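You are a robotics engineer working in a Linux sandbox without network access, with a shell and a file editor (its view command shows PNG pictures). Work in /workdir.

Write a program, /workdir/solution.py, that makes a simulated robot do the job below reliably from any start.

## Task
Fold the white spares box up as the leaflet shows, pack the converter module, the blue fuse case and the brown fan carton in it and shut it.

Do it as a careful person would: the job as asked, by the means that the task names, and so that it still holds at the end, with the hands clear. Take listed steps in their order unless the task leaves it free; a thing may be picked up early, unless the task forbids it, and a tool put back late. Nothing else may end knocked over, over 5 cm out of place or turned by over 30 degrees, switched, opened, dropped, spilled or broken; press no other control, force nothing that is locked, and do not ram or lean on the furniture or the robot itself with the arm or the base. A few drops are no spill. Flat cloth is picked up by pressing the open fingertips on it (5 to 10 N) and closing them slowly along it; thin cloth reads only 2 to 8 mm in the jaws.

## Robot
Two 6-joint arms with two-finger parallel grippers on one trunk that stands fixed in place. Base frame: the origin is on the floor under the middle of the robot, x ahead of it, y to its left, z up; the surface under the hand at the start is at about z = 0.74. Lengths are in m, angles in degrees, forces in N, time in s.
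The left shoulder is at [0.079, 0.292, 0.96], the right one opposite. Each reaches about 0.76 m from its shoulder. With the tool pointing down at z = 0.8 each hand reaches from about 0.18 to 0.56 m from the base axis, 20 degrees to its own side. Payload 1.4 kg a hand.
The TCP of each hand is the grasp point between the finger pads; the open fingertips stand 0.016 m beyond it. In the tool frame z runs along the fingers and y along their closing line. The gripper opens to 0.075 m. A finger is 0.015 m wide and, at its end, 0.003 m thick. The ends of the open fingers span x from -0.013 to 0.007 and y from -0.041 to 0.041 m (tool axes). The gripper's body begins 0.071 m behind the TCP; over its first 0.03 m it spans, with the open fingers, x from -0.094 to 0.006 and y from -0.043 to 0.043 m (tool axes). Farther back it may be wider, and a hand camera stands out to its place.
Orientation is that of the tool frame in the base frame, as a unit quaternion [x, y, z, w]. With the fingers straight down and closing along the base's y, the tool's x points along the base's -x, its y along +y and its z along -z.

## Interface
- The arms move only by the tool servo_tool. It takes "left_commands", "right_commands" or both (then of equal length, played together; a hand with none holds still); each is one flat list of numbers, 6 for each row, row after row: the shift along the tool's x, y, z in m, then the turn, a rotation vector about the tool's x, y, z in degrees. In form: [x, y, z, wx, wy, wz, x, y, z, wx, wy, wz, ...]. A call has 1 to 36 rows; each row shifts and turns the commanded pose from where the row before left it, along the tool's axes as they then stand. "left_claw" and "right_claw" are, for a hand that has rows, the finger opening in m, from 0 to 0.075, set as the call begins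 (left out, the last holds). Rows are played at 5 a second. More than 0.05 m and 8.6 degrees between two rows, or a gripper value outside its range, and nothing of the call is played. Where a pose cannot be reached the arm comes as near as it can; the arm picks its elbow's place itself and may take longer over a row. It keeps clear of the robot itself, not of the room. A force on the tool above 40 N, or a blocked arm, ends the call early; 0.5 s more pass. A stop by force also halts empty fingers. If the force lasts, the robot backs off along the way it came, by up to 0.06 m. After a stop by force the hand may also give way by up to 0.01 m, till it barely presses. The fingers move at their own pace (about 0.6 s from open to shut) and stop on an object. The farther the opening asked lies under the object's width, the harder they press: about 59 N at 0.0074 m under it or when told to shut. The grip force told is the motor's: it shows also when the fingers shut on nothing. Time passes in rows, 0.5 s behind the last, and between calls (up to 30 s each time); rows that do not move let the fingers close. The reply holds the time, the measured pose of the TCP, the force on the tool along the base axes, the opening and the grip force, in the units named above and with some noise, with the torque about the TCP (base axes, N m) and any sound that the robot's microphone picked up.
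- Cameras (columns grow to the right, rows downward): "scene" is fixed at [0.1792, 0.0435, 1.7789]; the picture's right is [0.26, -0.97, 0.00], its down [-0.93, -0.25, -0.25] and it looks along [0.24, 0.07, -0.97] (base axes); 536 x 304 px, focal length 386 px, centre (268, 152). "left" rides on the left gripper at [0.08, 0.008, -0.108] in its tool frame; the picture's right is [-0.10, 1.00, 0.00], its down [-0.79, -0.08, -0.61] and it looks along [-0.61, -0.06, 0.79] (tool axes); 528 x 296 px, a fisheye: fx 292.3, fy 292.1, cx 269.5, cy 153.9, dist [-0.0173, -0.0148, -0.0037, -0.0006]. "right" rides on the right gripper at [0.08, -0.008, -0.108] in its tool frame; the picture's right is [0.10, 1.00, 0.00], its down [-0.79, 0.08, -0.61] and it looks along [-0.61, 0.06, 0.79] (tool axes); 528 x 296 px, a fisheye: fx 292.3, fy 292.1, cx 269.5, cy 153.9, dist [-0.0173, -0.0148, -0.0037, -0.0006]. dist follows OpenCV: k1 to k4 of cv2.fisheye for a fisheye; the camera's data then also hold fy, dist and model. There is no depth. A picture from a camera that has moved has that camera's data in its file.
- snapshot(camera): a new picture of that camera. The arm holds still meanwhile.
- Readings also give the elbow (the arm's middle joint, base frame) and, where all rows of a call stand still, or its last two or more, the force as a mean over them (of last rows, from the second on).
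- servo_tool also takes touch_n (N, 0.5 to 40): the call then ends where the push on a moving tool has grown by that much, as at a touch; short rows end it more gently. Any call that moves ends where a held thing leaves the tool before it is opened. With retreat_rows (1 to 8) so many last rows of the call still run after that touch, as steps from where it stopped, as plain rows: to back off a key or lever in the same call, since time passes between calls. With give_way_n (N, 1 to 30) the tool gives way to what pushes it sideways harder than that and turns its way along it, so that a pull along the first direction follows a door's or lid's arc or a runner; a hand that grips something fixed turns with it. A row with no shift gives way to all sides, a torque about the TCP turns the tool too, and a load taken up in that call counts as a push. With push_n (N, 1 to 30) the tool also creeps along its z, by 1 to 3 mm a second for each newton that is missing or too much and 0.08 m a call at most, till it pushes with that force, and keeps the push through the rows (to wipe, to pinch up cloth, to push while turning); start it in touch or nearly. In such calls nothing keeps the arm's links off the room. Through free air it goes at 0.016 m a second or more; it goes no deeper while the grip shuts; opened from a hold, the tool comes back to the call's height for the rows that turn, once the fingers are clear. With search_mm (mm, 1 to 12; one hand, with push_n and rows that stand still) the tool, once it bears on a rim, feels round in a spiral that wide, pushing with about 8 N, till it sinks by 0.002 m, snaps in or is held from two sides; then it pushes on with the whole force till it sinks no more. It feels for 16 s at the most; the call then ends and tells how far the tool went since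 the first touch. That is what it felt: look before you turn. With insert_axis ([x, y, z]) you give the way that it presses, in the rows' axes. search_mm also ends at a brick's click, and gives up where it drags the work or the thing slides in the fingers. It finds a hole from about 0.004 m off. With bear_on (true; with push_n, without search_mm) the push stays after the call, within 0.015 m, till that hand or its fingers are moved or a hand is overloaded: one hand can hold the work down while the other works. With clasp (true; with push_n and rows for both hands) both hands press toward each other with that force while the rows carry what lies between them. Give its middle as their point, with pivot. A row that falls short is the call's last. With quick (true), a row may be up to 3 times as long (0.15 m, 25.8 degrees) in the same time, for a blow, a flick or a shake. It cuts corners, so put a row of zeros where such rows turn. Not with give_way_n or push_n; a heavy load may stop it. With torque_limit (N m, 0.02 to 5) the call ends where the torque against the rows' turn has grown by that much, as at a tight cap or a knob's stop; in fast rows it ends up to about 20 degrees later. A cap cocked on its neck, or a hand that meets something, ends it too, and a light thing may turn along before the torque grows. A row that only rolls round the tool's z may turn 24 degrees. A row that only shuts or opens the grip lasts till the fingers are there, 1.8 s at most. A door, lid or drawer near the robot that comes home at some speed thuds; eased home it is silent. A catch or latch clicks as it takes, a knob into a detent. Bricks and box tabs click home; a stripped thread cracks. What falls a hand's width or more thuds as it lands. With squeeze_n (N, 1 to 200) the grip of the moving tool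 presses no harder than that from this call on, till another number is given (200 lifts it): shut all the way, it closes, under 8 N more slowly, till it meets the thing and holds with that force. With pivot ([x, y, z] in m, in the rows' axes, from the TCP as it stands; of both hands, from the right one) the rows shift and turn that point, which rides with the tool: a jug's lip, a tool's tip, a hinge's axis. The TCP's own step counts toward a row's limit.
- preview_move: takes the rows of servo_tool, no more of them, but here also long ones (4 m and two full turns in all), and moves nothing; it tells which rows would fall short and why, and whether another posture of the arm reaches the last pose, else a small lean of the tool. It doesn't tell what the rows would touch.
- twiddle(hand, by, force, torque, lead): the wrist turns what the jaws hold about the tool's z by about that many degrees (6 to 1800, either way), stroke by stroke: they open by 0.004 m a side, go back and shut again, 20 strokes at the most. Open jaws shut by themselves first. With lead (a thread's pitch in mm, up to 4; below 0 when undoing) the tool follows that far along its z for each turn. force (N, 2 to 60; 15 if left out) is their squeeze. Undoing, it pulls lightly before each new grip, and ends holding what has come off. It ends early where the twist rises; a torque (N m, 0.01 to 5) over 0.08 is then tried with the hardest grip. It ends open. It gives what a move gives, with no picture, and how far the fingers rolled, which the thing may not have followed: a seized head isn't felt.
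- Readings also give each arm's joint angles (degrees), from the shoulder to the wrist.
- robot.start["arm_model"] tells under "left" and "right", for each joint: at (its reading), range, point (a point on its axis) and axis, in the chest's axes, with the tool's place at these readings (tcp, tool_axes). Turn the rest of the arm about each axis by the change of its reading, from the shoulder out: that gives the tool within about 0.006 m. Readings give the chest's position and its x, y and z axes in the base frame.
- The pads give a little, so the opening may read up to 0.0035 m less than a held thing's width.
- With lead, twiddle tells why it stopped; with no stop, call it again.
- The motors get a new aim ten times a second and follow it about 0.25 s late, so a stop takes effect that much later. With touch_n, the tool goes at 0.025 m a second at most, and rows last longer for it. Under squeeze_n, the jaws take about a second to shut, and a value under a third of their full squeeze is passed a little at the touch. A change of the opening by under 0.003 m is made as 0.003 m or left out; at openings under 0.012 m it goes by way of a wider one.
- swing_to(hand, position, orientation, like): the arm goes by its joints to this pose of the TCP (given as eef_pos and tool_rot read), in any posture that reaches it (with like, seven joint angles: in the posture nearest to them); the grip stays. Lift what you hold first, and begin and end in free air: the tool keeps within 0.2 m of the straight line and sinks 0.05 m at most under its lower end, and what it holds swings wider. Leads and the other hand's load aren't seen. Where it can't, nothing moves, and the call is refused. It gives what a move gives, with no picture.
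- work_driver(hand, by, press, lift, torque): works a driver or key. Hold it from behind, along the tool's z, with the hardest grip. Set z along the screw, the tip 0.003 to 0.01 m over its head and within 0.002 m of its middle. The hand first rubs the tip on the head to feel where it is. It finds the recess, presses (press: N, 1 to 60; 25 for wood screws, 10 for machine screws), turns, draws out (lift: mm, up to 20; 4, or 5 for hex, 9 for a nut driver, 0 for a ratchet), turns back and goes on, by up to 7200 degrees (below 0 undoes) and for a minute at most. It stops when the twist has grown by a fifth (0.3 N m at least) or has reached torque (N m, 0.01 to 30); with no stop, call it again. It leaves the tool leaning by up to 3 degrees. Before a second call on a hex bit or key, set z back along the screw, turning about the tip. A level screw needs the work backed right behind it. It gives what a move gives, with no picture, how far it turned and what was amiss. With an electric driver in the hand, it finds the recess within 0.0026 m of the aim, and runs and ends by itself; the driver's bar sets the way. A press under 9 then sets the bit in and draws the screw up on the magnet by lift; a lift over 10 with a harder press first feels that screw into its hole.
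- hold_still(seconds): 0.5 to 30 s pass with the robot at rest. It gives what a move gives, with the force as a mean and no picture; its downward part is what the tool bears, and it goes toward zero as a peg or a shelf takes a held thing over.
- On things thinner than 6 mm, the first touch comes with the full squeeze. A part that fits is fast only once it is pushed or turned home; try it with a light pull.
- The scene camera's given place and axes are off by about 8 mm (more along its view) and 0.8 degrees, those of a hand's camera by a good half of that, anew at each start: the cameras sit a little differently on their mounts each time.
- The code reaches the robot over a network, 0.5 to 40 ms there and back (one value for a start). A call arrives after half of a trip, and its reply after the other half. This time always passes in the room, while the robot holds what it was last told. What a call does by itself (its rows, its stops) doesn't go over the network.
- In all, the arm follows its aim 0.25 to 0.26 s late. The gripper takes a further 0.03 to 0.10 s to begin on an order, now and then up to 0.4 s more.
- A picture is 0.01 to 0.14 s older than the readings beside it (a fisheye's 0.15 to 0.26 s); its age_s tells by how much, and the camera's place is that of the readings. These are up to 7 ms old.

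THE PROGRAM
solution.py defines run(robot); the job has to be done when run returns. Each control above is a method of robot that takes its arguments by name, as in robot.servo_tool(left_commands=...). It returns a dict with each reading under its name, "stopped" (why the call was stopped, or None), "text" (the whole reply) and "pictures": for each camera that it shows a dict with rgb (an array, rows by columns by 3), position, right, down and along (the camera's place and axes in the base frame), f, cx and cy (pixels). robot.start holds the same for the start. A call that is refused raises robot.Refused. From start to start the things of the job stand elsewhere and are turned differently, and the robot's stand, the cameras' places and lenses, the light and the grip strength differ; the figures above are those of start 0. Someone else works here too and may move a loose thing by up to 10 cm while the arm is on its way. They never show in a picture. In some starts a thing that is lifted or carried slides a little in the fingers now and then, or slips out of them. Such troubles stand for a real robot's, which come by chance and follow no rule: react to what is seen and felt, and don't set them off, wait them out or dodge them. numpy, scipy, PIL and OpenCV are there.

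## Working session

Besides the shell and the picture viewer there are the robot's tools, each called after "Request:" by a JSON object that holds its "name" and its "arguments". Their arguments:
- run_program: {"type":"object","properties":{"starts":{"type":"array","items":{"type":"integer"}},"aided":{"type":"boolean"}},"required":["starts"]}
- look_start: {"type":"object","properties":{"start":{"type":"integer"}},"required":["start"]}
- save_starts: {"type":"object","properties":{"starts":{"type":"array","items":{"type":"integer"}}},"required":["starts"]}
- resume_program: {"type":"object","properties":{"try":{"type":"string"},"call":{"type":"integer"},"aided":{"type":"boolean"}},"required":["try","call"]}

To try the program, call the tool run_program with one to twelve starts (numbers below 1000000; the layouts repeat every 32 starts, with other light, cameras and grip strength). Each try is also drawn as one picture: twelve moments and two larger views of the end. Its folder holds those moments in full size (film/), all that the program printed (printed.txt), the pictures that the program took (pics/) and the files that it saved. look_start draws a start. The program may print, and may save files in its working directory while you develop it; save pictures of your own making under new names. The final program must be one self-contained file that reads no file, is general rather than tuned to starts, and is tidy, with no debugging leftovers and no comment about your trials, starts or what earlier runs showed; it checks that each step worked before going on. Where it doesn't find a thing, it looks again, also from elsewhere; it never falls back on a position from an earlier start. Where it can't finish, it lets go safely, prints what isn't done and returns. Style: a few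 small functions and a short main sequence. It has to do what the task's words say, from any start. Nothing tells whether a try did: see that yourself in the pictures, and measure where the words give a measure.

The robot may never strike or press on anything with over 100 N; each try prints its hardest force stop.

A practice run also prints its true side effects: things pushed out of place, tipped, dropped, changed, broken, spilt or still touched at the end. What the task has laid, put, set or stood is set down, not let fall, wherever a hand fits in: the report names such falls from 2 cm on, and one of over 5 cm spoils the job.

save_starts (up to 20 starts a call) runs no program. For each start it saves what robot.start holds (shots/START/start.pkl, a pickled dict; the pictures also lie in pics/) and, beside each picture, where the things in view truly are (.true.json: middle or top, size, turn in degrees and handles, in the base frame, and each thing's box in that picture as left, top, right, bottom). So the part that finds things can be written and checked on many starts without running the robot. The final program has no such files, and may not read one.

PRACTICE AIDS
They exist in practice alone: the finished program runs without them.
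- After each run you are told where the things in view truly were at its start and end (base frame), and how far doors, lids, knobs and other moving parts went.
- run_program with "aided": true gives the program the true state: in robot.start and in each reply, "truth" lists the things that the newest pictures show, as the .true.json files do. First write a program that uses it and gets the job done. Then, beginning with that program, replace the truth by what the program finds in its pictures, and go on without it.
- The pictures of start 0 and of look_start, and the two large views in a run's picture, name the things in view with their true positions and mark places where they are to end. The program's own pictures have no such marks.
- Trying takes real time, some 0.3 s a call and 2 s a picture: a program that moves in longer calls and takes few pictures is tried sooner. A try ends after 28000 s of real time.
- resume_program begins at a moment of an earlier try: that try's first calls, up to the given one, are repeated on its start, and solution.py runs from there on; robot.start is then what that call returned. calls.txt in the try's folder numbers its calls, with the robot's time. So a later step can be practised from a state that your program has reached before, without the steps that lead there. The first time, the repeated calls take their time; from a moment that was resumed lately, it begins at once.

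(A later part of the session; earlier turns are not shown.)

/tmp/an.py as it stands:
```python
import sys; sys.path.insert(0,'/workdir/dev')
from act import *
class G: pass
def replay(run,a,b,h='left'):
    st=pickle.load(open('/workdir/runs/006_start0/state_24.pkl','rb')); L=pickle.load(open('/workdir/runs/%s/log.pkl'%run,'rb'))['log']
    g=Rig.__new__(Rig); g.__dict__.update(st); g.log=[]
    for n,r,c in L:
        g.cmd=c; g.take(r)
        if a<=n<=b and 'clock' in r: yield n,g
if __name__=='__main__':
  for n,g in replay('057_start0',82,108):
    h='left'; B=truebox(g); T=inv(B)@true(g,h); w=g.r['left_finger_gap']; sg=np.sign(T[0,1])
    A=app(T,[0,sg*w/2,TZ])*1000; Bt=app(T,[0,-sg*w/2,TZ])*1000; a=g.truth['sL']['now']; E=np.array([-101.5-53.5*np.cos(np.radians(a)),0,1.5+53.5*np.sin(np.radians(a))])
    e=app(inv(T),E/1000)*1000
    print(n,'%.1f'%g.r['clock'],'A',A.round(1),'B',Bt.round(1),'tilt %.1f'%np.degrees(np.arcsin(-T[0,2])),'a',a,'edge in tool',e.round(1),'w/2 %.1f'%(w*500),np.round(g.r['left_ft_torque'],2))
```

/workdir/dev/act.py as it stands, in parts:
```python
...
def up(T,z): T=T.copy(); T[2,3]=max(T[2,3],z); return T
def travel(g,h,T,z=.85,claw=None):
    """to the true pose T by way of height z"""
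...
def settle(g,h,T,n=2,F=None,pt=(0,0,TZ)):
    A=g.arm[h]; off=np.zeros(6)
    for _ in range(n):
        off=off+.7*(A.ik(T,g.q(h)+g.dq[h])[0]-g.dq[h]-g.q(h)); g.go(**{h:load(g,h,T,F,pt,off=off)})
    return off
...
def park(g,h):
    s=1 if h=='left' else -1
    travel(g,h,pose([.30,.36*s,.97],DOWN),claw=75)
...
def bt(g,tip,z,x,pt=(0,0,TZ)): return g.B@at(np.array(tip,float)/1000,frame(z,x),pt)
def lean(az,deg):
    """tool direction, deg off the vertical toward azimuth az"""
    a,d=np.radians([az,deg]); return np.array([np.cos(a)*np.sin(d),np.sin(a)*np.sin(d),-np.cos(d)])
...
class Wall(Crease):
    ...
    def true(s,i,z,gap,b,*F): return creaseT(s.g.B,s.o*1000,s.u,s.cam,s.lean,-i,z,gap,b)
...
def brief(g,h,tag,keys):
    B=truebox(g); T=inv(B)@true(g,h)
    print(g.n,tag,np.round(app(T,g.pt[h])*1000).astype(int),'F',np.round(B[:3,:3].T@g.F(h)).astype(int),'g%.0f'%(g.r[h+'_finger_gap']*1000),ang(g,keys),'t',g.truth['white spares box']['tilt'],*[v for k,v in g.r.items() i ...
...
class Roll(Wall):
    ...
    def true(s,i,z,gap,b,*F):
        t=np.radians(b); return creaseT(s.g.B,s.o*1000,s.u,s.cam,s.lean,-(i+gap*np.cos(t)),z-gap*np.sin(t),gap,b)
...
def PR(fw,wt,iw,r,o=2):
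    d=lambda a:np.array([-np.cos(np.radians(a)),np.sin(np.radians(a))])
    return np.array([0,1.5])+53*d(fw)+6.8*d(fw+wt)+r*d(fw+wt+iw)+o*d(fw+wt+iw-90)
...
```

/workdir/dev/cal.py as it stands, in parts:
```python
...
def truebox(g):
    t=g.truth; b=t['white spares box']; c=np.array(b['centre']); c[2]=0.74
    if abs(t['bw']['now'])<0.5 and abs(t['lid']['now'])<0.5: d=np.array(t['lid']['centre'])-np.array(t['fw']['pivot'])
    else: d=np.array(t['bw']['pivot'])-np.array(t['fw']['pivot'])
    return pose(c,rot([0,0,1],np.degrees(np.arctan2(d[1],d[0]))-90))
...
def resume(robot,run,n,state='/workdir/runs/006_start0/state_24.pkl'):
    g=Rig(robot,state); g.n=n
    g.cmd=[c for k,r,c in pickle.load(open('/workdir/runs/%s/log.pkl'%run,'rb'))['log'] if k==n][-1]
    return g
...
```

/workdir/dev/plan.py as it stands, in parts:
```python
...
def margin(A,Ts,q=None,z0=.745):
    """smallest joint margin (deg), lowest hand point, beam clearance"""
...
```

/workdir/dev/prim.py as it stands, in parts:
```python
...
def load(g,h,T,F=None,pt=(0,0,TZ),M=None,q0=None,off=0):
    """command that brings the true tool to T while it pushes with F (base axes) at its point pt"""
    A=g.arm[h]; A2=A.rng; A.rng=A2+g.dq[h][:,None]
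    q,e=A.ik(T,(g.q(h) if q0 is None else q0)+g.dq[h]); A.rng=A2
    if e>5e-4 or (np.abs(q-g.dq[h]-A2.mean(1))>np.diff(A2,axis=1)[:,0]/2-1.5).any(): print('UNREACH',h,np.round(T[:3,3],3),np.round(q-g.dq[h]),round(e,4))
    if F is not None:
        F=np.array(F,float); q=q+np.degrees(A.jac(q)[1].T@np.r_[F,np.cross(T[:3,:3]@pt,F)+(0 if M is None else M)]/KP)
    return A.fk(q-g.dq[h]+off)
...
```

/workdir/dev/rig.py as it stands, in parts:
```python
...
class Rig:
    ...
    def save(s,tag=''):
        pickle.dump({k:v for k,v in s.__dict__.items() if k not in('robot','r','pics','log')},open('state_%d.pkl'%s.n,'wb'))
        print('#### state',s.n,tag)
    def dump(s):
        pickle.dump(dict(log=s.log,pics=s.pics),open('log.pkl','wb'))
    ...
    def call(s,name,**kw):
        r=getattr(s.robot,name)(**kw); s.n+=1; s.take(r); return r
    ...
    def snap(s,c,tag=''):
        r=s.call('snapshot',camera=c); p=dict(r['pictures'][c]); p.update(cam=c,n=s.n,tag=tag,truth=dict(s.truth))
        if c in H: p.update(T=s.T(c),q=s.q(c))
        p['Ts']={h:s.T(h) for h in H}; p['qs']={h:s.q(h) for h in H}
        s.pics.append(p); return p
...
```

```bash
cd /workdir
python3 - <<'E'
import pickle
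L=pickle.load(open('/workdir/runs/063_start0/log.pkl','rb'))['log']
ks=set()
for n,r,c in L: ks|=set(r)
print(ks)
for t in L[-1][1]['truth'][:3]: print(t)
E
cat > solution.py <<'E'
import sys; sys.path.insert(0,'/workdir/dev')
from act import *
def run(robot):
    g=resume(robot,'063_start0',525)
    try: main(g)
    finally: g.dump()
def main(g):
    park(g,'left'); g.snap('scene'); g.B=truebox(g); h='right'; g.pt={h:(0,0,TZ)}
    T=lambda z:bt(g,(0,-77,z),lean(60,12),(0,-1,0)); print(margin(g.arm[h],[T(58)])[:3])
    travel(g,h,T(90),z=.86,claw=75); g.go(**{h:load(g,h,T(64))}); off=settle(g,h,T(64),2); g.snap(h)
    for F in(3,8,14,20,26,32):
        r=g.go(**{h:load(g,h,T(58),[0,0,-F],off=off)},step=.005,still=2); brief(g,h,F,K); print(r['text'][-200:] if 'lick' in r['text'] else '',end='')
    g.call('hold_still',seconds=30); brief(g,h,F,K); g.save()
    g.go(**{h:[load(g,h,T(58)),load(g,h,T(100))]}); brief(g,h,'up',K); g.snap(h); g.save()
E
```

```text
{'stops so far', 'right_mean force', 'right_ft_torque', 'left_finger_gap', 'right_tool_rot', 'right_elbow', 'stopped in row 3 (right hand)', 'right_force', 'right_grasp_force', 'chest position', 'left_joint angles', 'right_joint angles', 'chest axes', 'right_eef_pos', 'clock', 'left_ft_torque', 'right_finger_gap', 'left_grasp_force', "right joints allow a turn about the tool's z of", 'left_tool_rot', 'taken', 'left_elbow', 'stopped', 'left_mean force', 'truth', 'arm_model', 'left_eef_pos', 'left_force'}
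{'name': 'white spares box', 'centre': [0.405, 0.162, 0.741], 'size': [0.203, 0.163, 0.003], 'yaw': -2.0, 'tilt': 0, 'foot_top_z': [0.74, 0.743]}
{'name': 'converter module', 'centre': [0.571, -0.081, 0.749], 'size': [0.076, 0.044, 0.018], 'yaw': -130.0, 'tilt': 0, 'foot_top_z': [0.74, 0.758]}
{'name': 'white spares box inside', 'top': [0.405, 0.164, 0.743], 'size': [0.176, 0.126], 'yaw': -2.0}
```

Request:
{"name": "resume_program", "arguments": {"try": "063_start0", "call": 525, "aided": true}}

```text
start 0: the program ran to its end; ended at 1027 s after 20 calls; force stops 0; side effects: none; picture: runs/064_start0/film.png
truly, at the start (base frame, m): white spares box middle [0.415, 0.133, 0.741], turned -5.0 degrees; converter module middle [0.571, -0.081, 0.749], turned -130.0 degrees; white spares box inside top [0.415, 0.135, 0.743], turned -5.0 degrees; blue fuse case middle [0.406, -0.308, 0.749], turned -120.0 degrees; brown fan carton middle [0.434, -0.145, 0.749], turned 18.0 degrees; white spares box left side middle [0.287, 0.144, 0.741], turned to 0.0 degrees (shut 90.0, open 0.0); white spares box back wall middle [0.424, 0.241, 0.741], turned to -0.0 degrees (shut 90.0, open 0.0); white spares box left back ear middle [0.297, 0.251, 0.741], turned to 0.0 degrees (shut 90.0, open 0.0); white spares box front wall middle [0.406, 0.025, 0.741], turned to -0.0 degrees (shut 90.0, open 0.0); white spares box left front ear middle [0.278, 0.037, 0.741], turned to -0.0 degrees (shut 90.0, open 0.0); white spares box wall top middle [0.403, -0.005, 0.741], turned to -0.0 degrees (shut 90.0, open 0.0); white spares box right side middle [0.543, 0.122, 0.741], turned to 0.0 degrees (shut 90.0, open 0.0); white spares box lid middle [0.433,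 0.344, 0.741], turned to 0.0 degrees (shut 90.0, open 0.0); white spares box left lid wing middle [0.317, 0.357, 0.741], turned to 0.0 degrees (shut 90.0, open 0.0); white spares box right back ear middle [0.552, 0.229, 0.741], turned to 0.0 degrees (shut 90.0, open 0.0); white spares box inner wall middle [0.4, -0.034, 0.741], turned to -0.0 degrees (shut 90.0, open 0.0)
truly, at the end (base frame, m): white spares box middle [0.404, 0.162, 0.742], turned -2.0 degrees; converter module middle [0.571, -0.081, 0.749], turned -130.0 degrees; white spares box inside top [0.404, 0.164, 0.743], turned -2.0 degrees; blue fuse case middle [0.406, -0.308, 0.749], turned -120.0 degrees; brown fan carton middle [0.434, -0.145, 0.749], turned 18.0 degrees; white spares box wall top middle [0.401, 0.083, 0.796], turned to 74.1 degrees (shut 90.0, open 0.0); white spares box inner wall middle [0.402, 0.09, 0.771], turned to 97.3 degrees (shut 90.0, open 0.0); white spares box front wall middle [0.401, 0.08, 0.768], turned to 89.1 degrees (shut 90.0, open 0.0); white spares box left front ear middle [0.328, 0.086, 0.769], turned to 89.5 degrees (shut 90.0, open 0.0); white spares box left side middle [0.302, 0.166, 0.768], turned to 88.3 degrees (shut 90.0, open 0.0); white spares box right side middle [0.507, 0.158, 0.768], turned to 88.3 degrees (shut 90.0, open 0.0); white spares box left back ear middle [0.335, 0.247, 0.769], turned to 83.0 degrees (shut 90.0, open 0.0); white spares box right back ear middle [0.481, 0.241, 0.769], turned to 81.9 degrees (shut 90.0, open 0.0); white spares box back wall middle [0.409, 0.27, 0.742], turned to -0.0 degrees (shut 90.0, open 0.0); white spares box left lid wing middle [0.296, 0.381, 0.742], turned to 0.2 degrees (shut 90.0, open 0.0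); white spares box lid flap middle [0.416, 0.452, 0.764], turned to 83.4 degrees (shut 90.0, open 0.0)
truly, parts that move: white spares box left side turns from 90 (shut) to 0 (open) degrees: 0 at the start, 0 to 90 on the way, 88.3 at the end; white spares box back wall turns from 90 (shut) to 0 (open) degrees: -0 at the start, -0.3 to 0.2 on the way, -0 at the end; white spares box left back ear turns from 90 (shut) to 0 (open) degrees: 0 at the start, 0 to 83.3 on the way, 83 at the end; white spares box front wall turns from 90 (shut) to 0 (open) degrees: -0 at the start, -0 to 90 on the way, 89.1 at the end; white spares box left front ear turns from 90 (shut) to 0 (open) degrees: -0 at the start, -0 to 89.7 on the way, 89.5 at the end; white spares box wall top turns from 90 (shut) to 0 (open) degrees: -0 at the start, -0 to 96.4 on the way, 74.1 at the end; white spares box right side turns from 90 (shut) to 0 (open) degrees: 0 at the start, 0 to 90 on the way, 88.3 at the end; white spares box lid turns from 90 (shut) to 0 (open) degrees: 0 at the start, 0 to 0.1 on the way, -0 at the end
(np.float64(32.644820572245465), np.float64(0.13189328830353053), np.float64(0.18316805612302867))
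537 3 [ -2 -78  58] F [1 2 5] g75 fw 90 wt 70 iw 106 sL 88 sR 88 efL 90 efR -0 t 0
538 8 [ -3 -77  56] F [-1 -1  8] g75 fw 90 wt 70 iw 106 sL 88 sR 88 efL 90 efR -0 t 0
539 14 [ -5 -77  53] F [ 0 -1 14] g75 fw 90 wt 70 iw 106 sL 88 sR 88 efL 90 efR -0 t 0
540 20 [ -6 -76  51] F [ 2  1 20] g75 fw 90 wt 71 iw 105 sL 88 sR 88 efL 90 efR -0 t 0
541 26 [ -8 -78  47] F [ 3  1 25] g75 fw 90 wt 71 iw 105 sL 88 sR 88 efL 90 efR -0 t 0
542 32 [-10 -79  41] F [ 5  1 29] g75 fw 90 wt 71 iw 105 sL 88 sR 88 efL 90 efR -0 t 0
543 32 [-11 -80  40] F [ 4  1 29] g75 fw 89 wt 74 iw 97 sL 88 sR 88 efL 90 efR -0 t 0
#### state 543 
544 up [  1 -77  99] F [-4 -6 -1] g75 fw 89 wt 74 iw 97 sL 88 sR 88 efL 90 efR -0 t 0
#### state 545
```

```bash
cd /workdir && cat > /tmp/an2.py <<'E'
import sys; sys.path.insert(0,'/tmp')
from an import *
def show(run,a,b):
  for n,g in replay(run,a,b):
    t=g.truth; f,w,i=[t[k]['now'] for k in('fw','wt','iw')]
    p=PR(f,w,i,54.9,0); print(run[:3],n,f,w,i,'sum %.1f'%(f+w+i),'tab y %.2f z %.2f'%(p[0]-81.5,p[1]),'gap %.1f F %.0f'%(g.r['right_finger_gap']*1000,g.r['right_grasp_force']),t['efL']['now'],t['sL']['now'])
  return g
if __name__=='__main__':
  show('045_start0',470,474); g=show('063_start0',514,524)
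  for k in('fw','wt','iw','efL','sL'): print(g.truth[k])
E
python3 /tmp/an2.py; python3 - <<'E'
import pickle
s=pickle.load(open('/workdir/shots/0/start.pkl','rb'))
import json,glob
for f in glob.glob('/workdir/shots/0/pics/*scene*.true.json'):
    for t in json.load(open(f)):
        if any(k in t['name'] for k in('front wall','wall top','inner','front ear','left side')): print(t)
E
```

```text
045 470 88.8 72.7 94.0 sum 255.5 tab y -62.42 z 3.49 gap 23.0 F 1 89.5 88.2
045 472 90.4 68.2 111.8 sum 270.4 tab y -75.18 z 2.08 gap 9.0 F 33 89.9 88.3
045 473 90.4 68.0 112.0 sum 270.4 tab y -75.19 z 2.10 gap 9.0 F 33 89.9 88.3
063 514 89.6 96.4 61.4 sum 247.4 tab y -54.01 z 3.10 gap 26.6 F 1 89.6 90.0
063 515 89.1 89.9 72.4 sum 251.4 tab y -58.02 z 2.58 gap 22.7 F 9 89.6 89.2
063 516 89.5 81.1 85.1 sum 255.7 tab y -61.69 z 2.41 gap 18.9 F 18 89.6 88.8
063 517 89.8 74.3 95.8 sum 259.9 tab y -65.52 z 2.31 gap 15.7 F 22 89.6 88.5
063 518 89.5 70.3 105.0 sum 264.8 tab y -70.61 z 2.17 gap 12.5 F 16 89.5 88.3
063 519 90.0 69.0 111.0 sum 270.0 tab y -75.15 z 2.04 gap 8.6 F 35 89.6 88.3
063 520 89.7 69.8 106.7 sum 266.2 tab y -71.77 z 2.10 gap 11.2 F 8 89.7 88.3
063 521 89.6 69.9 106.6 sum 266.1 tab y -71.77 z 2.11 gap 14.1 F 0 89.7 88.3
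063 522 89.6 69.9 106.5 sum 266.0 tab y -71.67 z 2.11 gap 18.2 F 0 89.7 88.3
063 523 89.6 69.9 106.5 sum 266.0 tab y -71.67 z 2.11 gap 40.3 F 0 89.7 88.3
063 524 89.6 69.9 106.5 sum 266.0 tab y -71.67 z 2.11 gap 40.3 F 0 89.7 88.3
{'name': 'white spares box front wall', 'centre': [0.402, 0.08, 0.768], 'moves': 'turns', 'axis': [-1.0, 0.04, 0.0], 'pivot': [0.402, 0.08, 0.741], 'now': 89.6, 'shut_open': [90.0, 0.0]}
{'name': 'white spares box wall top', 'centre': [0.402, 0.084, 0.796], 'moves': 'turns', 'axis': [-1.0, 0.04, 0.0], 'pivot': [0.402, 0.08, 0.795], 'now': 69.9, 'shut_open': [90.0, 0.0]}
{'name': 'white spares box inner wall', 'centre': [0.403, 0.088, 0.771], 'handles': [[0.403, 0.09, 0.753]], 'moves': 'turns', 'axis': [-1.0, 0.04, 0.0], 'pivot': [0.402, 0.087, 0.797], 'now': 106.5, 'shut_open': [90.0, 0.0]}
{'name': 'white spares box left front ear', 'centre': [0.329, 0.087, 0.769], 'handles': [[0.352, 0.086, 0.759]], 'moves': 'turns', 'axis': [-0.03, 0.0, 1.0], 'pivot': [0.3, 0.088, 0.769], 'now': 89.7, 'shut_open': [90.0, 0.0]}
{'name': 'white spares box left side', 'centre': [0.303, 0.166, 0.768], 'moves': 'turns', 'axis': [0.04, 1.0, 0.0], 'pivot': [0.304, 0.166, 0.741], 'now': 88.3, 'shut_open': [90.0, 0.0]}Traceback (most recent call last):
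  File "<stdin>", line 6, in <module>
  File "<stdin>", line 6, in <genexpr>
TypeError: string indices must be integers, not 'str'
```

```bash
cd /workdir
cat > solution.py <<'E'
import sys; sys.path.insert(0,'/workdir/dev')
from act import *
def run(robot):
    g=resume(robot,'063_start0',519)
    try: main(g)
    finally: g.dump()
def main(g):
    g.snap('scene'); g.B=truebox(g); h='right'
    def cb(tag):
        t=g.truth; f,w,i=[t[k]['now'] for k in('fw','wt','iw')]; p=PR(f,w,i,54.9,0)
        print(g.n,tag,f,w,i,'tab y %.2f z %.2f'%(p[0]-81.5,p[1]),'gap %.1f F %.0f'%(g.r['right_finger_gap']*1000,g.r['right_grasp_force']),np.round(g.F(h)),g.r['text'][-200:] if 'lick' in g.r['text'] else '')
    X=true(g,h)
    for sq in(20,12,8,5,3):
        g.go(right=g.cmd[h],squeeze_n=sq,still=3); cb(sq)
    g.save()
    for sq,F in((8,10),(8,18),(14,24),(5,10)):
        g.go(right=load(g,h,X,[0,0,-F]),squeeze_n=sq,still=3); cb((sq,F))
    g.call('hold_still',seconds=10); cb('held')
    g.go(right=load(g,h,X),right_claw=.03,squeeze_n=200,still=3); cb('open'); g.call('hold_still',seconds=10); cb('held'); g.save()
E
```

```text
(no output)
```

Request:
{"name": "resume_program", "arguments": {"try": "063_start0", "call": 519, "aided": true}}

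```text
start 0: the program ran to its end; ended at 1001 s after 13 calls; force stops 0; side effects: sp box front is still touched; sp box inner is still touched; picture: runs/065_start0/film.png
truly, at the start (base frame, m): white spares box middle [0.415, 0.133, 0.741], turned -5.0 degrees; converter module middle [0.571, -0.081, 0.749], turned -130.0 degrees; white spares box inside top [0.415, 0.135, 0.743], turned -5.0 degrees; blue fuse case middle [0.406, -0.308, 0.749], turned -120.0 degrees; brown fan carton middle [0.434, -0.145, 0.749], turned 18.0 degrees; white spares box left side middle [0.287, 0.144, 0.741], turned to 0.0 degrees (shut 90.0, open 0.0); white spares box back wall middle [0.424, 0.241, 0.741], turned to -0.0 degrees (shut 90.0, open 0.0); white spares box left back ear middle [0.297, 0.251, 0.741], turned to 0.0 degrees (shut 90.0, open 0.0); white spares box front wall middle [0.406, 0.025, 0.741], turned to -0.0 degrees (shut 90.0, open 0.0); white spares box left front ear middle [0.278, 0.037, 0.741], turned to -0.0 degrees (shut 90.0, open 0.0); white spares box wall top middle [0.403, -0.005, 0.741], turned to -0.0 degrees (shut 90.0, open 0.0); white spares box right side middle [0.543, 0.122, 0.741], turned to 0.0 degrees (shut 90.0, open 0.0); white spares box lid middle [0.433, 0.344, 0.741], turned to 0.0 degrees (shut 90.0, open 0.0); white spares box left lid wing middle [0.317, 0.357, 0.741], turned to 0.0 degrees (shut 90.0, open 0.0); white spares box right back ear middle [0.552, 0.229, 0.741], turned to 0.0 degrees (shut 90.0, open 0.0); white spares box inner wall middle [0.4, -0.034, 0.741], turned to -0.0 degrees (shut 90.0, open 0.0)
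truly, at the end (base frame, m): white spares box middle [0.404, 0.15, 0.742], turned -2.0 degrees; converter module middle [0.571, -0.081, 0.749], turned -130.0 degrees; white spares box inside top [0.404, 0.152, 0.743], turned -2.0 degrees; blue fuse case middle [0.406, -0.308, 0.749], turned -120.0 degrees; brown fan carton middle [0.434, -0.145, 0.749], turned 18.0 degrees; white spares box inner wall middle [0.401, 0.084, 0.774], turned to 86.8 degrees (shut 90.0, open 0.0); white spares box front wall middle [0.401, 0.068, 0.768], turned to 88.1 degrees (shut 90.0, open 0.0); white spares box wall top middle [0.401, 0.07, 0.796], turned to 69.6 degrees (shut 90.0, open 0.0); white spares box back wall middle [0.408, 0.258, 0.742], turned to 0.1 degrees (shut 90.0, open 0.0); white spares box left back ear middle [0.333, 0.234, 0.769], turned to 83.0 degrees (shut 90.0, open 0.0); white spares box left front ear middle [0.328, 0.074, 0.769], turned to 89.4 degrees (shut 90.0, open 0.0); white spares box right back ear middle [0.48, 0.23, 0.769], turned to 81.9 degrees (shut 90.0, open 0.0); white spares box left side middle [0.302, 0.154, 0.768], turned to 88.3 degrees (shut 90.0, open 0.0); white spares box right side middle [0.506, 0.146, 0.768], turned to 88.3 degrees (shut 90.0, open 0.0); white spares box lid middle [0.411, 0.361, 0.741], turned to 0.0 degrees (shut 90.0, open 0.0); white spares box left lid wing middle [0.294, 0.369, 0.742], turned to 0.2 degrees (shut 90.0, open 0.0)
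truly, parts that move: white spares box left side turns from 90 (shut) to 0 (open) degrees: 0 at the start, 0 to 90 on the way, 88.3 at the end; white spares box back wall turns from 90 (shut) to 0 (open) degrees: -0 at the start, -0.5 to 0.2 on the way, 0.1 at the end; white spares box left back ear turns from 90 (shut) to 0 (open) degrees: 0 at the start, 0 to 83.3 on the way, 83 at the end; white spares box front wall turns from 90 (shut) to 0 (open) degrees: -0 at the start, -0 to 90 on the way, 88.1 at the end; white spares box left front ear turns from 90 (shut) to 0 (open) degrees: -0 at the start, -0 to 89.6 on the way, 89.4 at the end; white spares box wall top turns from 90 (shut) to 0 (open) degrees: -0 at the start, -0 to 96.4 on the way, 69.6 at the end; white spares box right side turns from 90 (shut) to 0 (open) degrees: 0 at the start, 0 to 90 on the way, 88.3 at the end; white spares box lid turns from 90 (shut) to 0 (open) degrees: 0 at the start, 0 to 0.1 on the way, 0 at the end
521 20 90.0 69.1 111.0 tab y -75.24 z 2.03 gap 8.6 F 35 [2. 2. 1.] 
522 12 90.0 69.1 111.0 tab y -75.24 z 2.03 gap 8.6 F 35 [2. 2. 2.] 
523 8 90.0 69.1 111.0 tab y -75.24 z 2.03 gap 8.6 F 35 [1. 2. 1.] 
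524 5 90.0 69.1 111.0 tab y -75.24 z 2.03 gap 8.6 F 35 [1. 2. 1.] 
525 3 90.0 69.1 111.0 tab y -75.24 z 2.03 gap 8.6 F 35 [1. 2. 1.] 
#### state 525 
526 (8, 10) 90.0 69.2 110.9 tab y -75.24 z 2.01 gap 8.6 F 35 [1. 2. 9.] 
527 (8, 18) 90.0 69.3 110.8 tab y -75.23 z 2.00 gap 8.6 F 35 [ 0.  1. 16.] 
528 (14, 24) 90.0 69.5 110.6 tab y -75.23 z 1.98 gap 8.6 F 35 [-0. -0. 21.] 
529 (5, 10) 90.0 69.5 110.6 tab y -75.23 z 1.98 gap 8.6 F 35 [1. 1. 9.] 
530 held 90.0 69.7 110.4 tab y -75.22 z 1.96 gap 8.6 F 34 [0. 1. 9.] 
531 open 88.1 69.6 86.9 tab y -53.42 z 7.46 gap 29.8 F 0 [-0. -1. -0.] 
532 held 88.1 69.6 86.8 tab y -53.33 z 7.50 gap 29.8 F 1 [-0. -1. -0.] 
#### state 532
```

```bash
cd /workdir && sed -i "s/g.go(right=g.cmd\[h\],squeeze_n=sq,still=3)/g.go(right=g.cmd[h],right_claw=0,squeeze_n=sq,still=3)/; s/g.go(right=load(g,h,X,\[0,0,-F\]),squeeze_n=sq/g.go(right=load(g,h,X,[0,0,-F]),right_claw=0,squeeze_n=sq/" solution.py
```

```text
(no output)
```

Request:
{"name": "resume_program", "arguments": {"try": "063_start0", "call": 519, "aided": true}}

```text
start 0: the program ran to its end; ended at 1001 s after 13 calls; force stops 0; side effects: sp box front is still touched; sp box inner is still touched; picture: runs/066_start0/film.png
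truly, at the start (base frame, m): white spares box middle [0.415, 0.133, 0.741], turned -5.0 degrees; converter module middle [0.571, -0.081, 0.749], turned -130.0 degrees; white spares box inside top [0.415, 0.135, 0.743], turned -5.0 degrees; blue fuse case middle [0.406, -0.308, 0.749], turned -120.0 degrees; brown fan carton middle [0.434, -0.145, 0.749], turned 18.0 degrees; white spares box left side middle [0.287, 0.144, 0.741], turned to 0.0 degrees (shut 90.0, open 0.0); white spares box back wall middle [0.424, 0.241, 0.741], turned to -0.0 degrees (shut 90.0, open 0.0); white spares box left back ear middle [0.297, 0.251, 0.741], turned to 0.0 degrees (shut 90.0, open 0.0); white spares box front wall middle [0.406, 0.025, 0.741], turned to -0.0 degrees (shut 90.0, open 0.0); white spares box left front ear middle [0.278, 0.037, 0.741], turned to -0.0 degrees (shut 90.0, open 0.0); white spares box wall top middle [0.403, -0.005, 0.741], turned to -0.0 degrees (shut 90.0, open 0.0); white spares box right side middle [0.543, 0.122, 0.741], turned to 0.0 degrees (shut 90.0, open 0.0); white spares box lid middle [0.433, 0.344, 0.741], turned to 0.0 degrees (shut 90.0, open 0.0); white spares box left lid wing middle [0.317, 0.357, 0.741], turned to 0.0 degrees (shut 90.0, open 0.0); white spares box right back ear middle [0.552, 0.229, 0.741], turned to 0.0 degrees (shut 90.0, open 0.0); white spares box inner wall middle [0.4, -0.034, 0.741], turned to -0.0 degrees (shut 90.0, open 0.0)
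truly, at the end (base frame, m): white spares box middle [0.403, 0.148, 0.742], turned -2.0 degrees; converter module middle [0.571, -0.081, 0.749], turned -130.0 degrees; white spares box inside top [0.403, 0.149, 0.744], turned -2.0 degrees; blue fuse case middle [0.406, -0.308, 0.749], turned -120.0 degrees; brown fan carton middle [0.434, -0.145, 0.749], turned 18.0 degrees; white spares box inner wall middle [0.401, 0.082, 0.775], turned to 86.5 degrees (shut 90.0, open 0.0); white spares box front wall middle [0.4, 0.065, 0.769], turned to 88.1 degrees (shut 90.0, open 0.0); white spares box wall top middle [0.4, 0.068, 0.797], turned to 69.9 degrees (shut 90.0, open 0.0); white spares box back wall middle [0.407, 0.256, 0.742], turned to 0.3 degrees (shut 90.0, open 0.0); white spares box left back ear middle [0.333, 0.232, 0.769], turned to 83.0 degrees (shut 90.0, open 0.0); white spares box left front ear middle [0.327, 0.072, 0.77], turned to 89.4 degrees (shut 90.0, open 0.0); white spares box right back ear middle [0.479, 0.228, 0.769], turned to 81.9 degrees (shut 90.0, open 0.0); white spares box left side middle [0.301, 0.152, 0.769], turned to 88.3 degrees (shut 90.0, open 0.0); white spares box right side middle [0.505, 0.144, 0.769], turned to 88.3 degrees (shut 90.0, open 0.0); white spares box lid middle [0.411, 0.359, 0.741], turned to 0.1 degrees (shut 90.0, open 0.0); white spares box left lid wing middle [0.293, 0.366, 0.742], turned to 0.2 degrees (shut 90.0, open 0.0)
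truly, parts that move: white spares box left side turns from 90 (shut) to 0 (open) degrees: 0 at the start, 0 to 88.3 on the way, 88.3 at the end; white spares box back wall turns from 90 (shut) to 0 (open) degrees: -0 at the start, -0.5 to 0.3 on the way, 0.3 at the end; white spares box left back ear turns from 90 (shut) to 0 (open) degrees: 0 at the start, 0 to 83 on the way, 83 at the end; white spares box front wall turns from 90 (shut) to 0 (open) degrees: -0 at the start, -0 to 90 on the way, 88.1 at the end; white spares box left front ear turns from 90 (shut) to 0 (open) degrees: -0 at the start, -0 to 89.6 on the way, 89.4 at the end; white spares box wall top turns from 90 (shut) to 0 (open) degrees: -0 at the start, -0 to 69.9 on the way, 69.9 at the end; white spares box right side turns from 90 (shut) to 0 (open) degrees: 0 at the start, 0 to 88.3 on the way, 88.3 at the end; white spares box lid turns from 90 (shut) to 0 (open) degrees: 0 at the start, -0.1 to 0.1 on the way, 0.1 at the end
521 20 90.0 69.1 111.0 tab y -75.24 z 2.03 gap 8.6 F 35 [2. 2. 1.] 
522 12 90.0 69.1 111.0 tab y -75.24 z 2.03 gap 8.6 F 35 [2. 2. 2.] 
523 8 90.0 69.1 111.0 tab y -75.24 z 2.03 gap 8.6 F 35 [1. 2. 1.] 
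524 5 90.0 69.1 111.0 tab y -75.24 z 2.03 gap 8.6 F 35 [1. 2. 1.] 
525 3 90.0 69.1 111.0 tab y -75.24 z 2.03 gap 8.6 F 35 [1. 2. 1.] 
#### state 525 
526 (8, 10) 90.0 69.2 110.9 tab y -75.24 z 2.01 gap 8.6 F 35 [1. 2. 9.] 
527 (8, 18) 90.0 69.3 110.8 tab y -75.23 z 2.00 gap 8.6 F 35 [ 0.  0. 15.] 
528 (14, 24) 90.0 69.5 110.6 tab y -75.23 z 1.98 gap 8.6 F 35 [-1. -0. 21.] 
529 (5, 10) 90.0 69.7 110.4 tab y -75.22 z 1.96 gap 8.6 F 35 [-0.  1.  9.] 
530 held 90.0 69.8 110.3 tab y -75.21 z 1.95 gap 8.6 F 35 [0. 1. 9.] 
531 open 88.1 69.9 86.7 tab y -53.49 z 7.38 gap 29.8 F 2 [-1. -1. -1.] 
532 held 88.1 69.9 86.5 tab y -53.32 z 7.47 gap 29.8 F 1 [-1. -1. -1.] 
#### state 532
```

```bash
cd /workdir && cat > solution.py <<'E'
import sys; sys.path.insert(0,'/workdir/dev')
from act import *
def run(robot):
    g=resume(robot,'063_start0',519)
    try: main(g)
    finally: g.dump()
def main(g):
    g.snap('scene'); g.B=truebox(g); h='right'
    def cb(tag):
        t=g.truth; f,w,i=[t[k]['now'] for k in('fw','wt','iw')]; p=PR(f,w,i,54.9,0)
        print(g.n,tag,f,w,i,'tab y %.2f z %.2f'%(p[0]-81.5,p[1]),'gap %.1f F %.0f'%(g.r['right_finger_gap']*1000,g.r['right_grasp_force']),np.round(g.F(h)),g.r['text'][-200:] if 'lick' in g.r['text'] else '')
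    X=true(g,h)
    for w in(8,8.7,7.4):
        g.go(right=g.cmd[h],right_claw=.013,still=2); g.go(right=g.cmd[h],right_claw=w/1000,still=4); cb(w)
    g.call('hold_still',seconds=10); cb('held')
    for sq in(6,10,15):
        g.go(right=g.cmd[h],right_claw=.013,squeeze_n=200,still=2); g.go(right=g.cmd[h],right_claw=0,squeeze_n=sq,still=4); cb(('sq',sq))
    g.save()
    for F in(10,18,26):
        g.go(right=load(g,h,X,[0,0,-F]),still=3); cb(F)
    g.call('hold_still',seconds=20); cb('held'); g.snap(h)
    g.go(right=load(g,h,X),right_claw=.03,squeeze_n=200,still=3); cb('open'); g.save()
E
```

```text
(no output)
```

Request:
{"name": "resume_program", "arguments": {"try": "063_start0", "call": 519, "aided": true}}

```text
start 0: the program ran to its end; ended at 1020 s after 20 calls; force stops 1, the hardest at 40 N; side effects: sp box is still touched; picture: runs/067_start0/film.png
truly, at the start (base frame, m): white spares box middle [0.415, 0.133, 0.741], turned -5.0 degrees; converter module middle [0.571, -0.081, 0.749], turned -130.0 degrees; white spares box inside top [0.415, 0.135, 0.743], turned -5.0 degrees; blue fuse case middle [0.406, -0.308, 0.749], turned -120.0 degrees; brown fan carton middle [0.434, -0.145, 0.749], turned 18.0 degrees; white spares box left side middle [0.287, 0.144, 0.741], turned to 0.0 degrees (shut 90.0, open 0.0); white spares box back wall middle [0.424, 0.241, 0.741], turned to -0.0 degrees (shut 90.0, open 0.0); white spares box left back ear middle [0.297, 0.251, 0.741], turned to 0.0 degrees (shut 90.0, open 0.0); white spares box front wall middle [0.406, 0.025, 0.741], turned to -0.0 degrees (shut 90.0, open 0.0); white spares box left front ear middle [0.278, 0.037, 0.741], turned to -0.0 degrees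 (shut 90.0, open 0.0); white spares box wall top middle [0.403, -0.005, 0.741], turned to -0.0 degrees (shut 90.0, open 0.0); white spares box right side middle [0.543, 0.122, 0.741], turned to 0.0 degrees (shut 90.0, open 0.0); white spares box lid middle [0.433, 0.344, 0.741], turned to 0.0 degrees (shut 90.0, open 0.0); white spares box left lid wing middle [0.317, 0.357, 0.741], turned to 0.0 degrees (shut 90.0, open 0.0); white spares box right back ear middle [0.552, 0.229, 0.741], turned to 0.0 degrees (shut 90.0, open 0.0); white spares box inner wall middle [0.4, -0.034, 0.741], turned to -0.0 degrees (shut 90.0, open 0.0)
truly, at the end (base frame, m): white spares box middle [0.404, 0.159, 0.741], turned -2.0 degrees; converter module middle [0.571, -0.081, 0.749], turned -130.0 degrees; white spares box inside top [0.404, 0.161, 0.743], turned -2.0 degrees; blue fuse case middle [0.406, -0.308, 0.749], turned -120.0 degrees; brown fan carton middle [0.434, -0.145, 0.749], turned 18.0 degrees; white spares box front wall middle [0.401, 0.077, 0.768], turned to 89.6 degrees (shut 90.0, open 0.0); white spares box inner wall middle [0.401, 0.084, 0.77], turned to 100.5 degrees (shut 90.0, open 0.0); white spares box wall top middle [0.401, 0.08, 0.795], turned to 78.6 degrees (shut 90.0, open 0.0); white spares box back wall middle [0.408, 0.267, 0.742], turned to 0.2 degrees (shut 90.0, open 0.0); white spares box left front ear middle [0.328, 0.083, 0.769], turned to 89.6 degrees (shut 90.0, open 0.0); white spares box left back ear middle [0.334, 0.243, 0.769], turned to 82.9 degrees (shut 90.0, open 0.0); white spares box right back ear middle [0.48, 0.238, 0.769], turned to 81.8 degrees (shut 90.0, open 0.0); white spares box left side middle [0.302, 0.163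, 0.768], turned to 88.7 degrees (shut 90.0, open 0.0); white spares box right side middle [0.506, 0.155, 0.768], turned to 88.7 degrees (shut 90.0, open 0.0); white spares box lid middle [0.412, 0.37, 0.742], turned to -0.3 degrees (shut 90.0, open 0.0); white spares box left lid wing middle [0.295, 0.378, 0.742], turned to 0.2 degrees (shut 90.0, open 0.0)
truly, parts that move: white spares box left side turns from 90 (shut) to 0 (open) degrees: 0 at the start, 0 to 88.7 on the way, 88.7 at the end; white spares box back wall turns from 90 (shut) to 0 (open) degrees: -0 at the start, -0.7 to 0.2 on the way, 0.2 at the end; white spares box left back ear turns from 90 (shut) to 0 (open) degrees: 0 at the start, 0 to 83 on the way, 82.9 at the end; white spares box front wall turns from 90 (shut) to 0 (open) degrees: -0 at the start, -0 to 90 on the way, 89.6 at the end; white spares box left front ear turns from 90 (shut) to 0 (open) degrees: -0 at the start, -0 to 89.6 on the way, 89.6 at the end; white spares box wall top turns from 90 (shut) to 0 (open) degrees: -0 at the start, -0 to 78.7 on the way, 78.6 at the end; white spares box right side turns from 90 (shut) to 0 (open) degrees: 0 at the start, 0 to 88.7 on the way, 88.7 at the end; white spares box lid turns from 90 (shut) to 0 (open) degrees: 0 at the start, -0.3 to 0.1 on the way, -0.3 at the end
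522 8 89.9 69.4 109.2 tab y -73.79 z 2.02 gap 9.6 F 15 [0. 0. 1.] 
STOP stopped in row 4 (right hand): the held thing left the tool; the commanded pose is now the []
524 8.7 89.9 70.8 109.4 tab y -75.27 z 1.85 gap 8.3 F 59 [1. 1. 1.] 
526 7.4 89.9 69.5 109.1 tab y -73.79 z 2.01 gap 9.6 F 17 [-1. -1. -0.] 
527 held 89.9 70.8 109.2 tab y -75.08 z 1.85 gap 9.0 F 13 [-0. -1.  0.] 
529 ('sq', 6) 89.7 69.9 107.0 tab y -72.15 z 2.07 gap 11.2 F 6 [-0. -0. -0.] 
531 ('sq', 10) 89.9 69.5 109.0 tab y -73.69 z 2.01 gap 9.6 F 20 [-0. -0.  0.] 
533 ('sq', 15) 89.9 70.8 109.4 tab y -75.27 z 1.85 gap 9.0 F 27 [0. 0. 0.] 
#### state 533 
534 10 89.9 71.0 109.1 tab y -75.17 z 1.83 gap 8.6 F 28 [-0. -1.  9.] 
535 18 89.9 71.6 108.5 tab y -75.14 z 1.76 gap 8.6 F 28 [-1. -1. 16.] 
536 26 89.9 72.5 107.7 tab y -75.21 z 1.66 gap 9.0 F 28 [ 1.  1. 23.] 
537 held 89.7 78.7 101.7 tab y -75.21 z 0.97 gap 9.0 F 29 [ 1.  1. 23.] 
STOP stopped in row 2 (right hand): the force on the tool passed its limit at 40 N (the reading []
539 open 89.6 78.6 100.5 tab y -73.97 z 1.00 gap 23.7 F 0 [-1. -4.  2.] 
#### state 539
```

```bash
cd /workdir && cat >> dev/act.py <<'E'
def tab(g,tag,h='right'):
    t=g.truth; f,w,i=[t[k]['now'] for k in('fw','wt','iw')]; p=PR(f,w,i,54.9,0); x=g.r['text']
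    print(g.n,tag,f,w,i,'tab y %.2f z %.2f'%(p[0]-81.5,p[1]),'gap %.1f F %.0f'%(g.r[h+'_finger_gap']*1000,g.r[h+'_grasp_force']),np.round(g.F(h)),[l for l in x.split('\n') if any(k in l.lower() for k in('click','sound','heard','microph'))])
E
cat > solution.py <<'E'
import sys; sys.path.insert(0,'/workdir/dev')
from act import *
def run(robot):
    g=resume(robot,'067_start0',539)
    try: main(g)
    finally: g.dump()
def main(g):
    h='right'; X=true(g,h); g.go(right=load(g,h,X),right_claw=.035,still=2); g.go(right=load(g,h,up(X,.85))); tab(g,'up')
    park(g,'left'); g.snap('scene'); g.B=truebox(g); g.pt={h:(0,0,TZ)}
    T=lambda z:bt(g,(0,-77,z),lean(60,12),(0,-1,0))
    travel(g,h,T(90),z=.86,claw=75); g.go(**{h:load(g,h,T(64))}); off=settle(g,h,T(64),2); g.snap(h)
    for F in(3,8,14,20,26):
        r=g.go(**{h:load(g,h,T(58),[0,0,-F],off=off)},step=.005,still=2); tab(g,F)
    g.call('hold_still',seconds=20); tab(g,'held'); g.save()
    g.go(**{h:[load(g,h,T(58)),load(g,h,T(100))]}); tab(g,'up'); g.snap(h); g.call('hold_still',seconds=30); tab(g,'wait'); park(g,h); g.snap('scene'); g.save()
E
```

```text
(no output)
```

Request:
{"name": "resume_program", "arguments": {"try": "067_start0", "call": 539, "aided": true}}

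```text
start 0: the program ran to its end; ended at 1101 s after 26 calls; force stops 1, the hardest at 40 N; side effects: none; picture: runs/068_start0/film.png
truly, at the start (base frame, m): white spares box middle [0.415, 0.133, 0.741], turned -5.0 degrees; converter module middle [0.571, -0.081, 0.749], turned -130.0 degrees; white spares box inside top [0.415, 0.135, 0.743], turned -5.0 degrees; blue fuse case middle [0.406, -0.308, 0.749], turned -120.0 degrees; brown fan carton middle [0.434, -0.145, 0.749], turned 18.0 degrees; white spares box left side middle [0.287, 0.144, 0.741], turned to 0.0 degrees (shut 90.0, open 0.0); white spares box back wall middle [0.424, 0.241, 0.741], turned to -0.0 degrees (shut 90.0, open 0.0); white spares box left back ear middle [0.297, 0.251, 0.741], turned to 0.0 degrees (shut 90.0, open 0.0); white spares box front wall middle [0.406, 0.025, 0.741], turned to -0.0 degrees (shut 90.0, open 0.0); white spares box left front ear middle [0.278, 0.037, 0.741], turned to -0.0 degrees (shut 90.0, open 0.0); white spares box wall top middle [0.403, -0.005, 0.741], turned to -0.0 degrees (shut 90.0, open 0.0); white spares box right side middle [0.543, 0.122, 0.741], turned to 0.0 degrees (shut 90.0, open 0.0); white spares box lid middle [0.433, 0.344, 0.741], turned to 0.0 degrees (shut 90.0, open 0.0); white spares box left lid wing middle [0.317, 0.357, 0.741], turned to 0.0 degrees (shut 90.0, open 0.0); white spares box right back ear middle [0.552, 0.229, 0.741], turned to 0.0 degrees (shut 90.0, open 0.0); white spares box inner wall middle [0.4, -0.034, 0.741], turned to -0.0 degrees (shut 90.0, open 0.0)
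truly, at the end (base frame, m): white spares box middle [0.401, 0.154, 0.742], turned -3.0 degrees; converter module middle [0.571, -0.081, 0.749], turned -130.0 degrees; white spares box inside top [0.401, 0.155, 0.743], turned -3.0 degrees; blue fuse case middle [0.406, -0.308, 0.749], turned -120.0 degrees; brown fan carton middle [0.434, -0.145, 0.749], turned 18.0 degrees; white spares box left lid wing middle [0.294, 0.374, 0.742], turned to 0.2 degrees (shut 90.0, open 0.0); white spares box left back ear middle [0.332, 0.239, 0.769], turned to 82.8 degrees (shut 90.0, open 0.0); white spares box lid flap middle [0.415, 0.443, 0.764], turned to 83.4 degrees (shut 90.0, open 0.0); white spares box lid middle [0.411, 0.365, 0.741], turned to 0.0 degrees (shut 90.0, open 0.0); white spares box back wall middle [0.406, 0.262, 0.742], turned to -0.0 degrees (shut 90.0, open 0.0); white spares box left side middle [0.299, 0.159, 0.768], turned to 88.8 degrees (shut 90.0, open 0.0); white spares box right back ear middle [0.478, 0.232, 0.769], turned to 81.8 degrees (shut 90.0, open 0.0); white spares box right lid wing middle [0.529, 0.362, 0.742], turned to 0.6 degrees (shut 90.0, open 0.0); white spares box left front ear middle [0.324, 0.079, 0.769], turned to 89.6 degrees (shut 90.0, open 0.0); white spares box wall top middle [0.397, 0.075, 0.795], turned to 80.8 degrees (shut 90.0, open 0.0); white spares box right side middle [0.502, 0.148, 0.768], turned to 88.8 degrees (shut 90.0, open 0.0)
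truly, parts that move: white spares box left side turns from 90 (shut) to 0 (open) degrees: 0 at the start, 0 to 88.8 on the way, 88.8 at the end; white spares box back wall turns from 90 (shut) to 0 (open) degrees: -0 at the start, -0.7 to 0.2 on the way, -0 at the end; white spares box left back ear turns from 90 (shut) to 0 (open) degrees: 0 at the start, 0 to 83 on the way, 82.8 at the end; white spares box front wall turns from 90 (shut) to 0 (open) degrees: -0 at the start, -0 to 90 on the way, 89.5 at the end; white spares box left front ear turns from 90 (shut) to 0 (open) degrees: -0 at the start, -0 to 89.6 on the way, 89.6 at the end; white spares box wall top turns from 90 (shut) to 0 (open) degrees: -0 at the start, -0 to 80.8 on the way, 80.8 at the end; white spares box right side turns from 90 (shut) to 0 (open) degrees: 0 at the start, 0 to 88.8 on the way, 88.8 at the end; white spares box lid turns from 90 (shut) to 0 (open) degrees: 0 at the start, -0.3 to 0.1 on the way, 0 at the end
541 up 89.6 78.7 100.3 tab y -73.87 z 0.99 gap 34.6 F 0 [ 0.  1. -1.] []
553 3 89.5 80.7 98.4 tab y -73.92 z 0.77 gap 74.6 F 0 [1. 1. 6.] []
554 8 89.5 80.7 98.4 tab y -73.92 z 0.77 gap 74.6 F 0 [-1. -2. 10.] []
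555 14 89.5 80.7 98.4 tab y -73.92 z 0.77 gap 74.6 F 0 [ 1. -1. 16.] []
556 20 89.5 80.7 98.4 tab y -73.92 z 0.77 gap 74.2 F 0 [ 1. -2. 20.] []
557 26 89.5 80.7 98.4 tab y -73.92 z 0.77 gap 74.2 F 0 [ 2. -2. 25.] []
558 held 89.5 80.8 98.4 tab y -74.01 z 0.76 gap 74.2 F 0 [ 2. -1. 26.] []
#### state 558 
559 up 89.5 80.8 98.4 tab y -74.01 z 0.76 gap 74.6 F 0 [-1. -1. -1.] []
561 wait 89.5 80.8 98.4 tab y -74.01 z 0.76 gap 74.6 F 0 [-1. -1. -0.] []
#### state 565
```

```bash
cd /workdir && cat > solution.py <<'E'
import sys; sys.path.insert(0,'/workdir/dev')
from act import *
def run(robot):
    g=resume(robot,'068_start0',565)
    try: main(g)
    finally: g.dump()
def main(g):
    h='left'; g.snap('scene'); g.B=truebox(g); g.pt={h:(0,0,TZ)}
    T=lambda z:bt(g,(0,-75,z),lean(-90,22),(0,1,0)); print(margin(g.arm[h],[T(58)])[:3])
    travel(g,h,T(90),z=.86,claw=75); g.go(**{h:load(g,h,T(66))}); off=settle(g,h,T(66),2); g.snap(h)
    for F in(3,8,14,20,26):
        r=g.go(**{h:load(g,h,T(58),[0,0,-F],off=off)},step=.005,still=2); tab(g,F,h); brief(g,h,'','')
    print(r['text'])
    g.call('hold_still',seconds=30); tab(g,'held',h); g.save()
    g.go(**{h:[load(g,h,T(58)),load(g,h,T(100))]}); tab(g,'up',h); g.snap(h); g.call('hold_still',seconds=30); tab(g,'wait',h); park(g,h); g.snap('scene'); g.save()
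E
```

```text
(no output)
```

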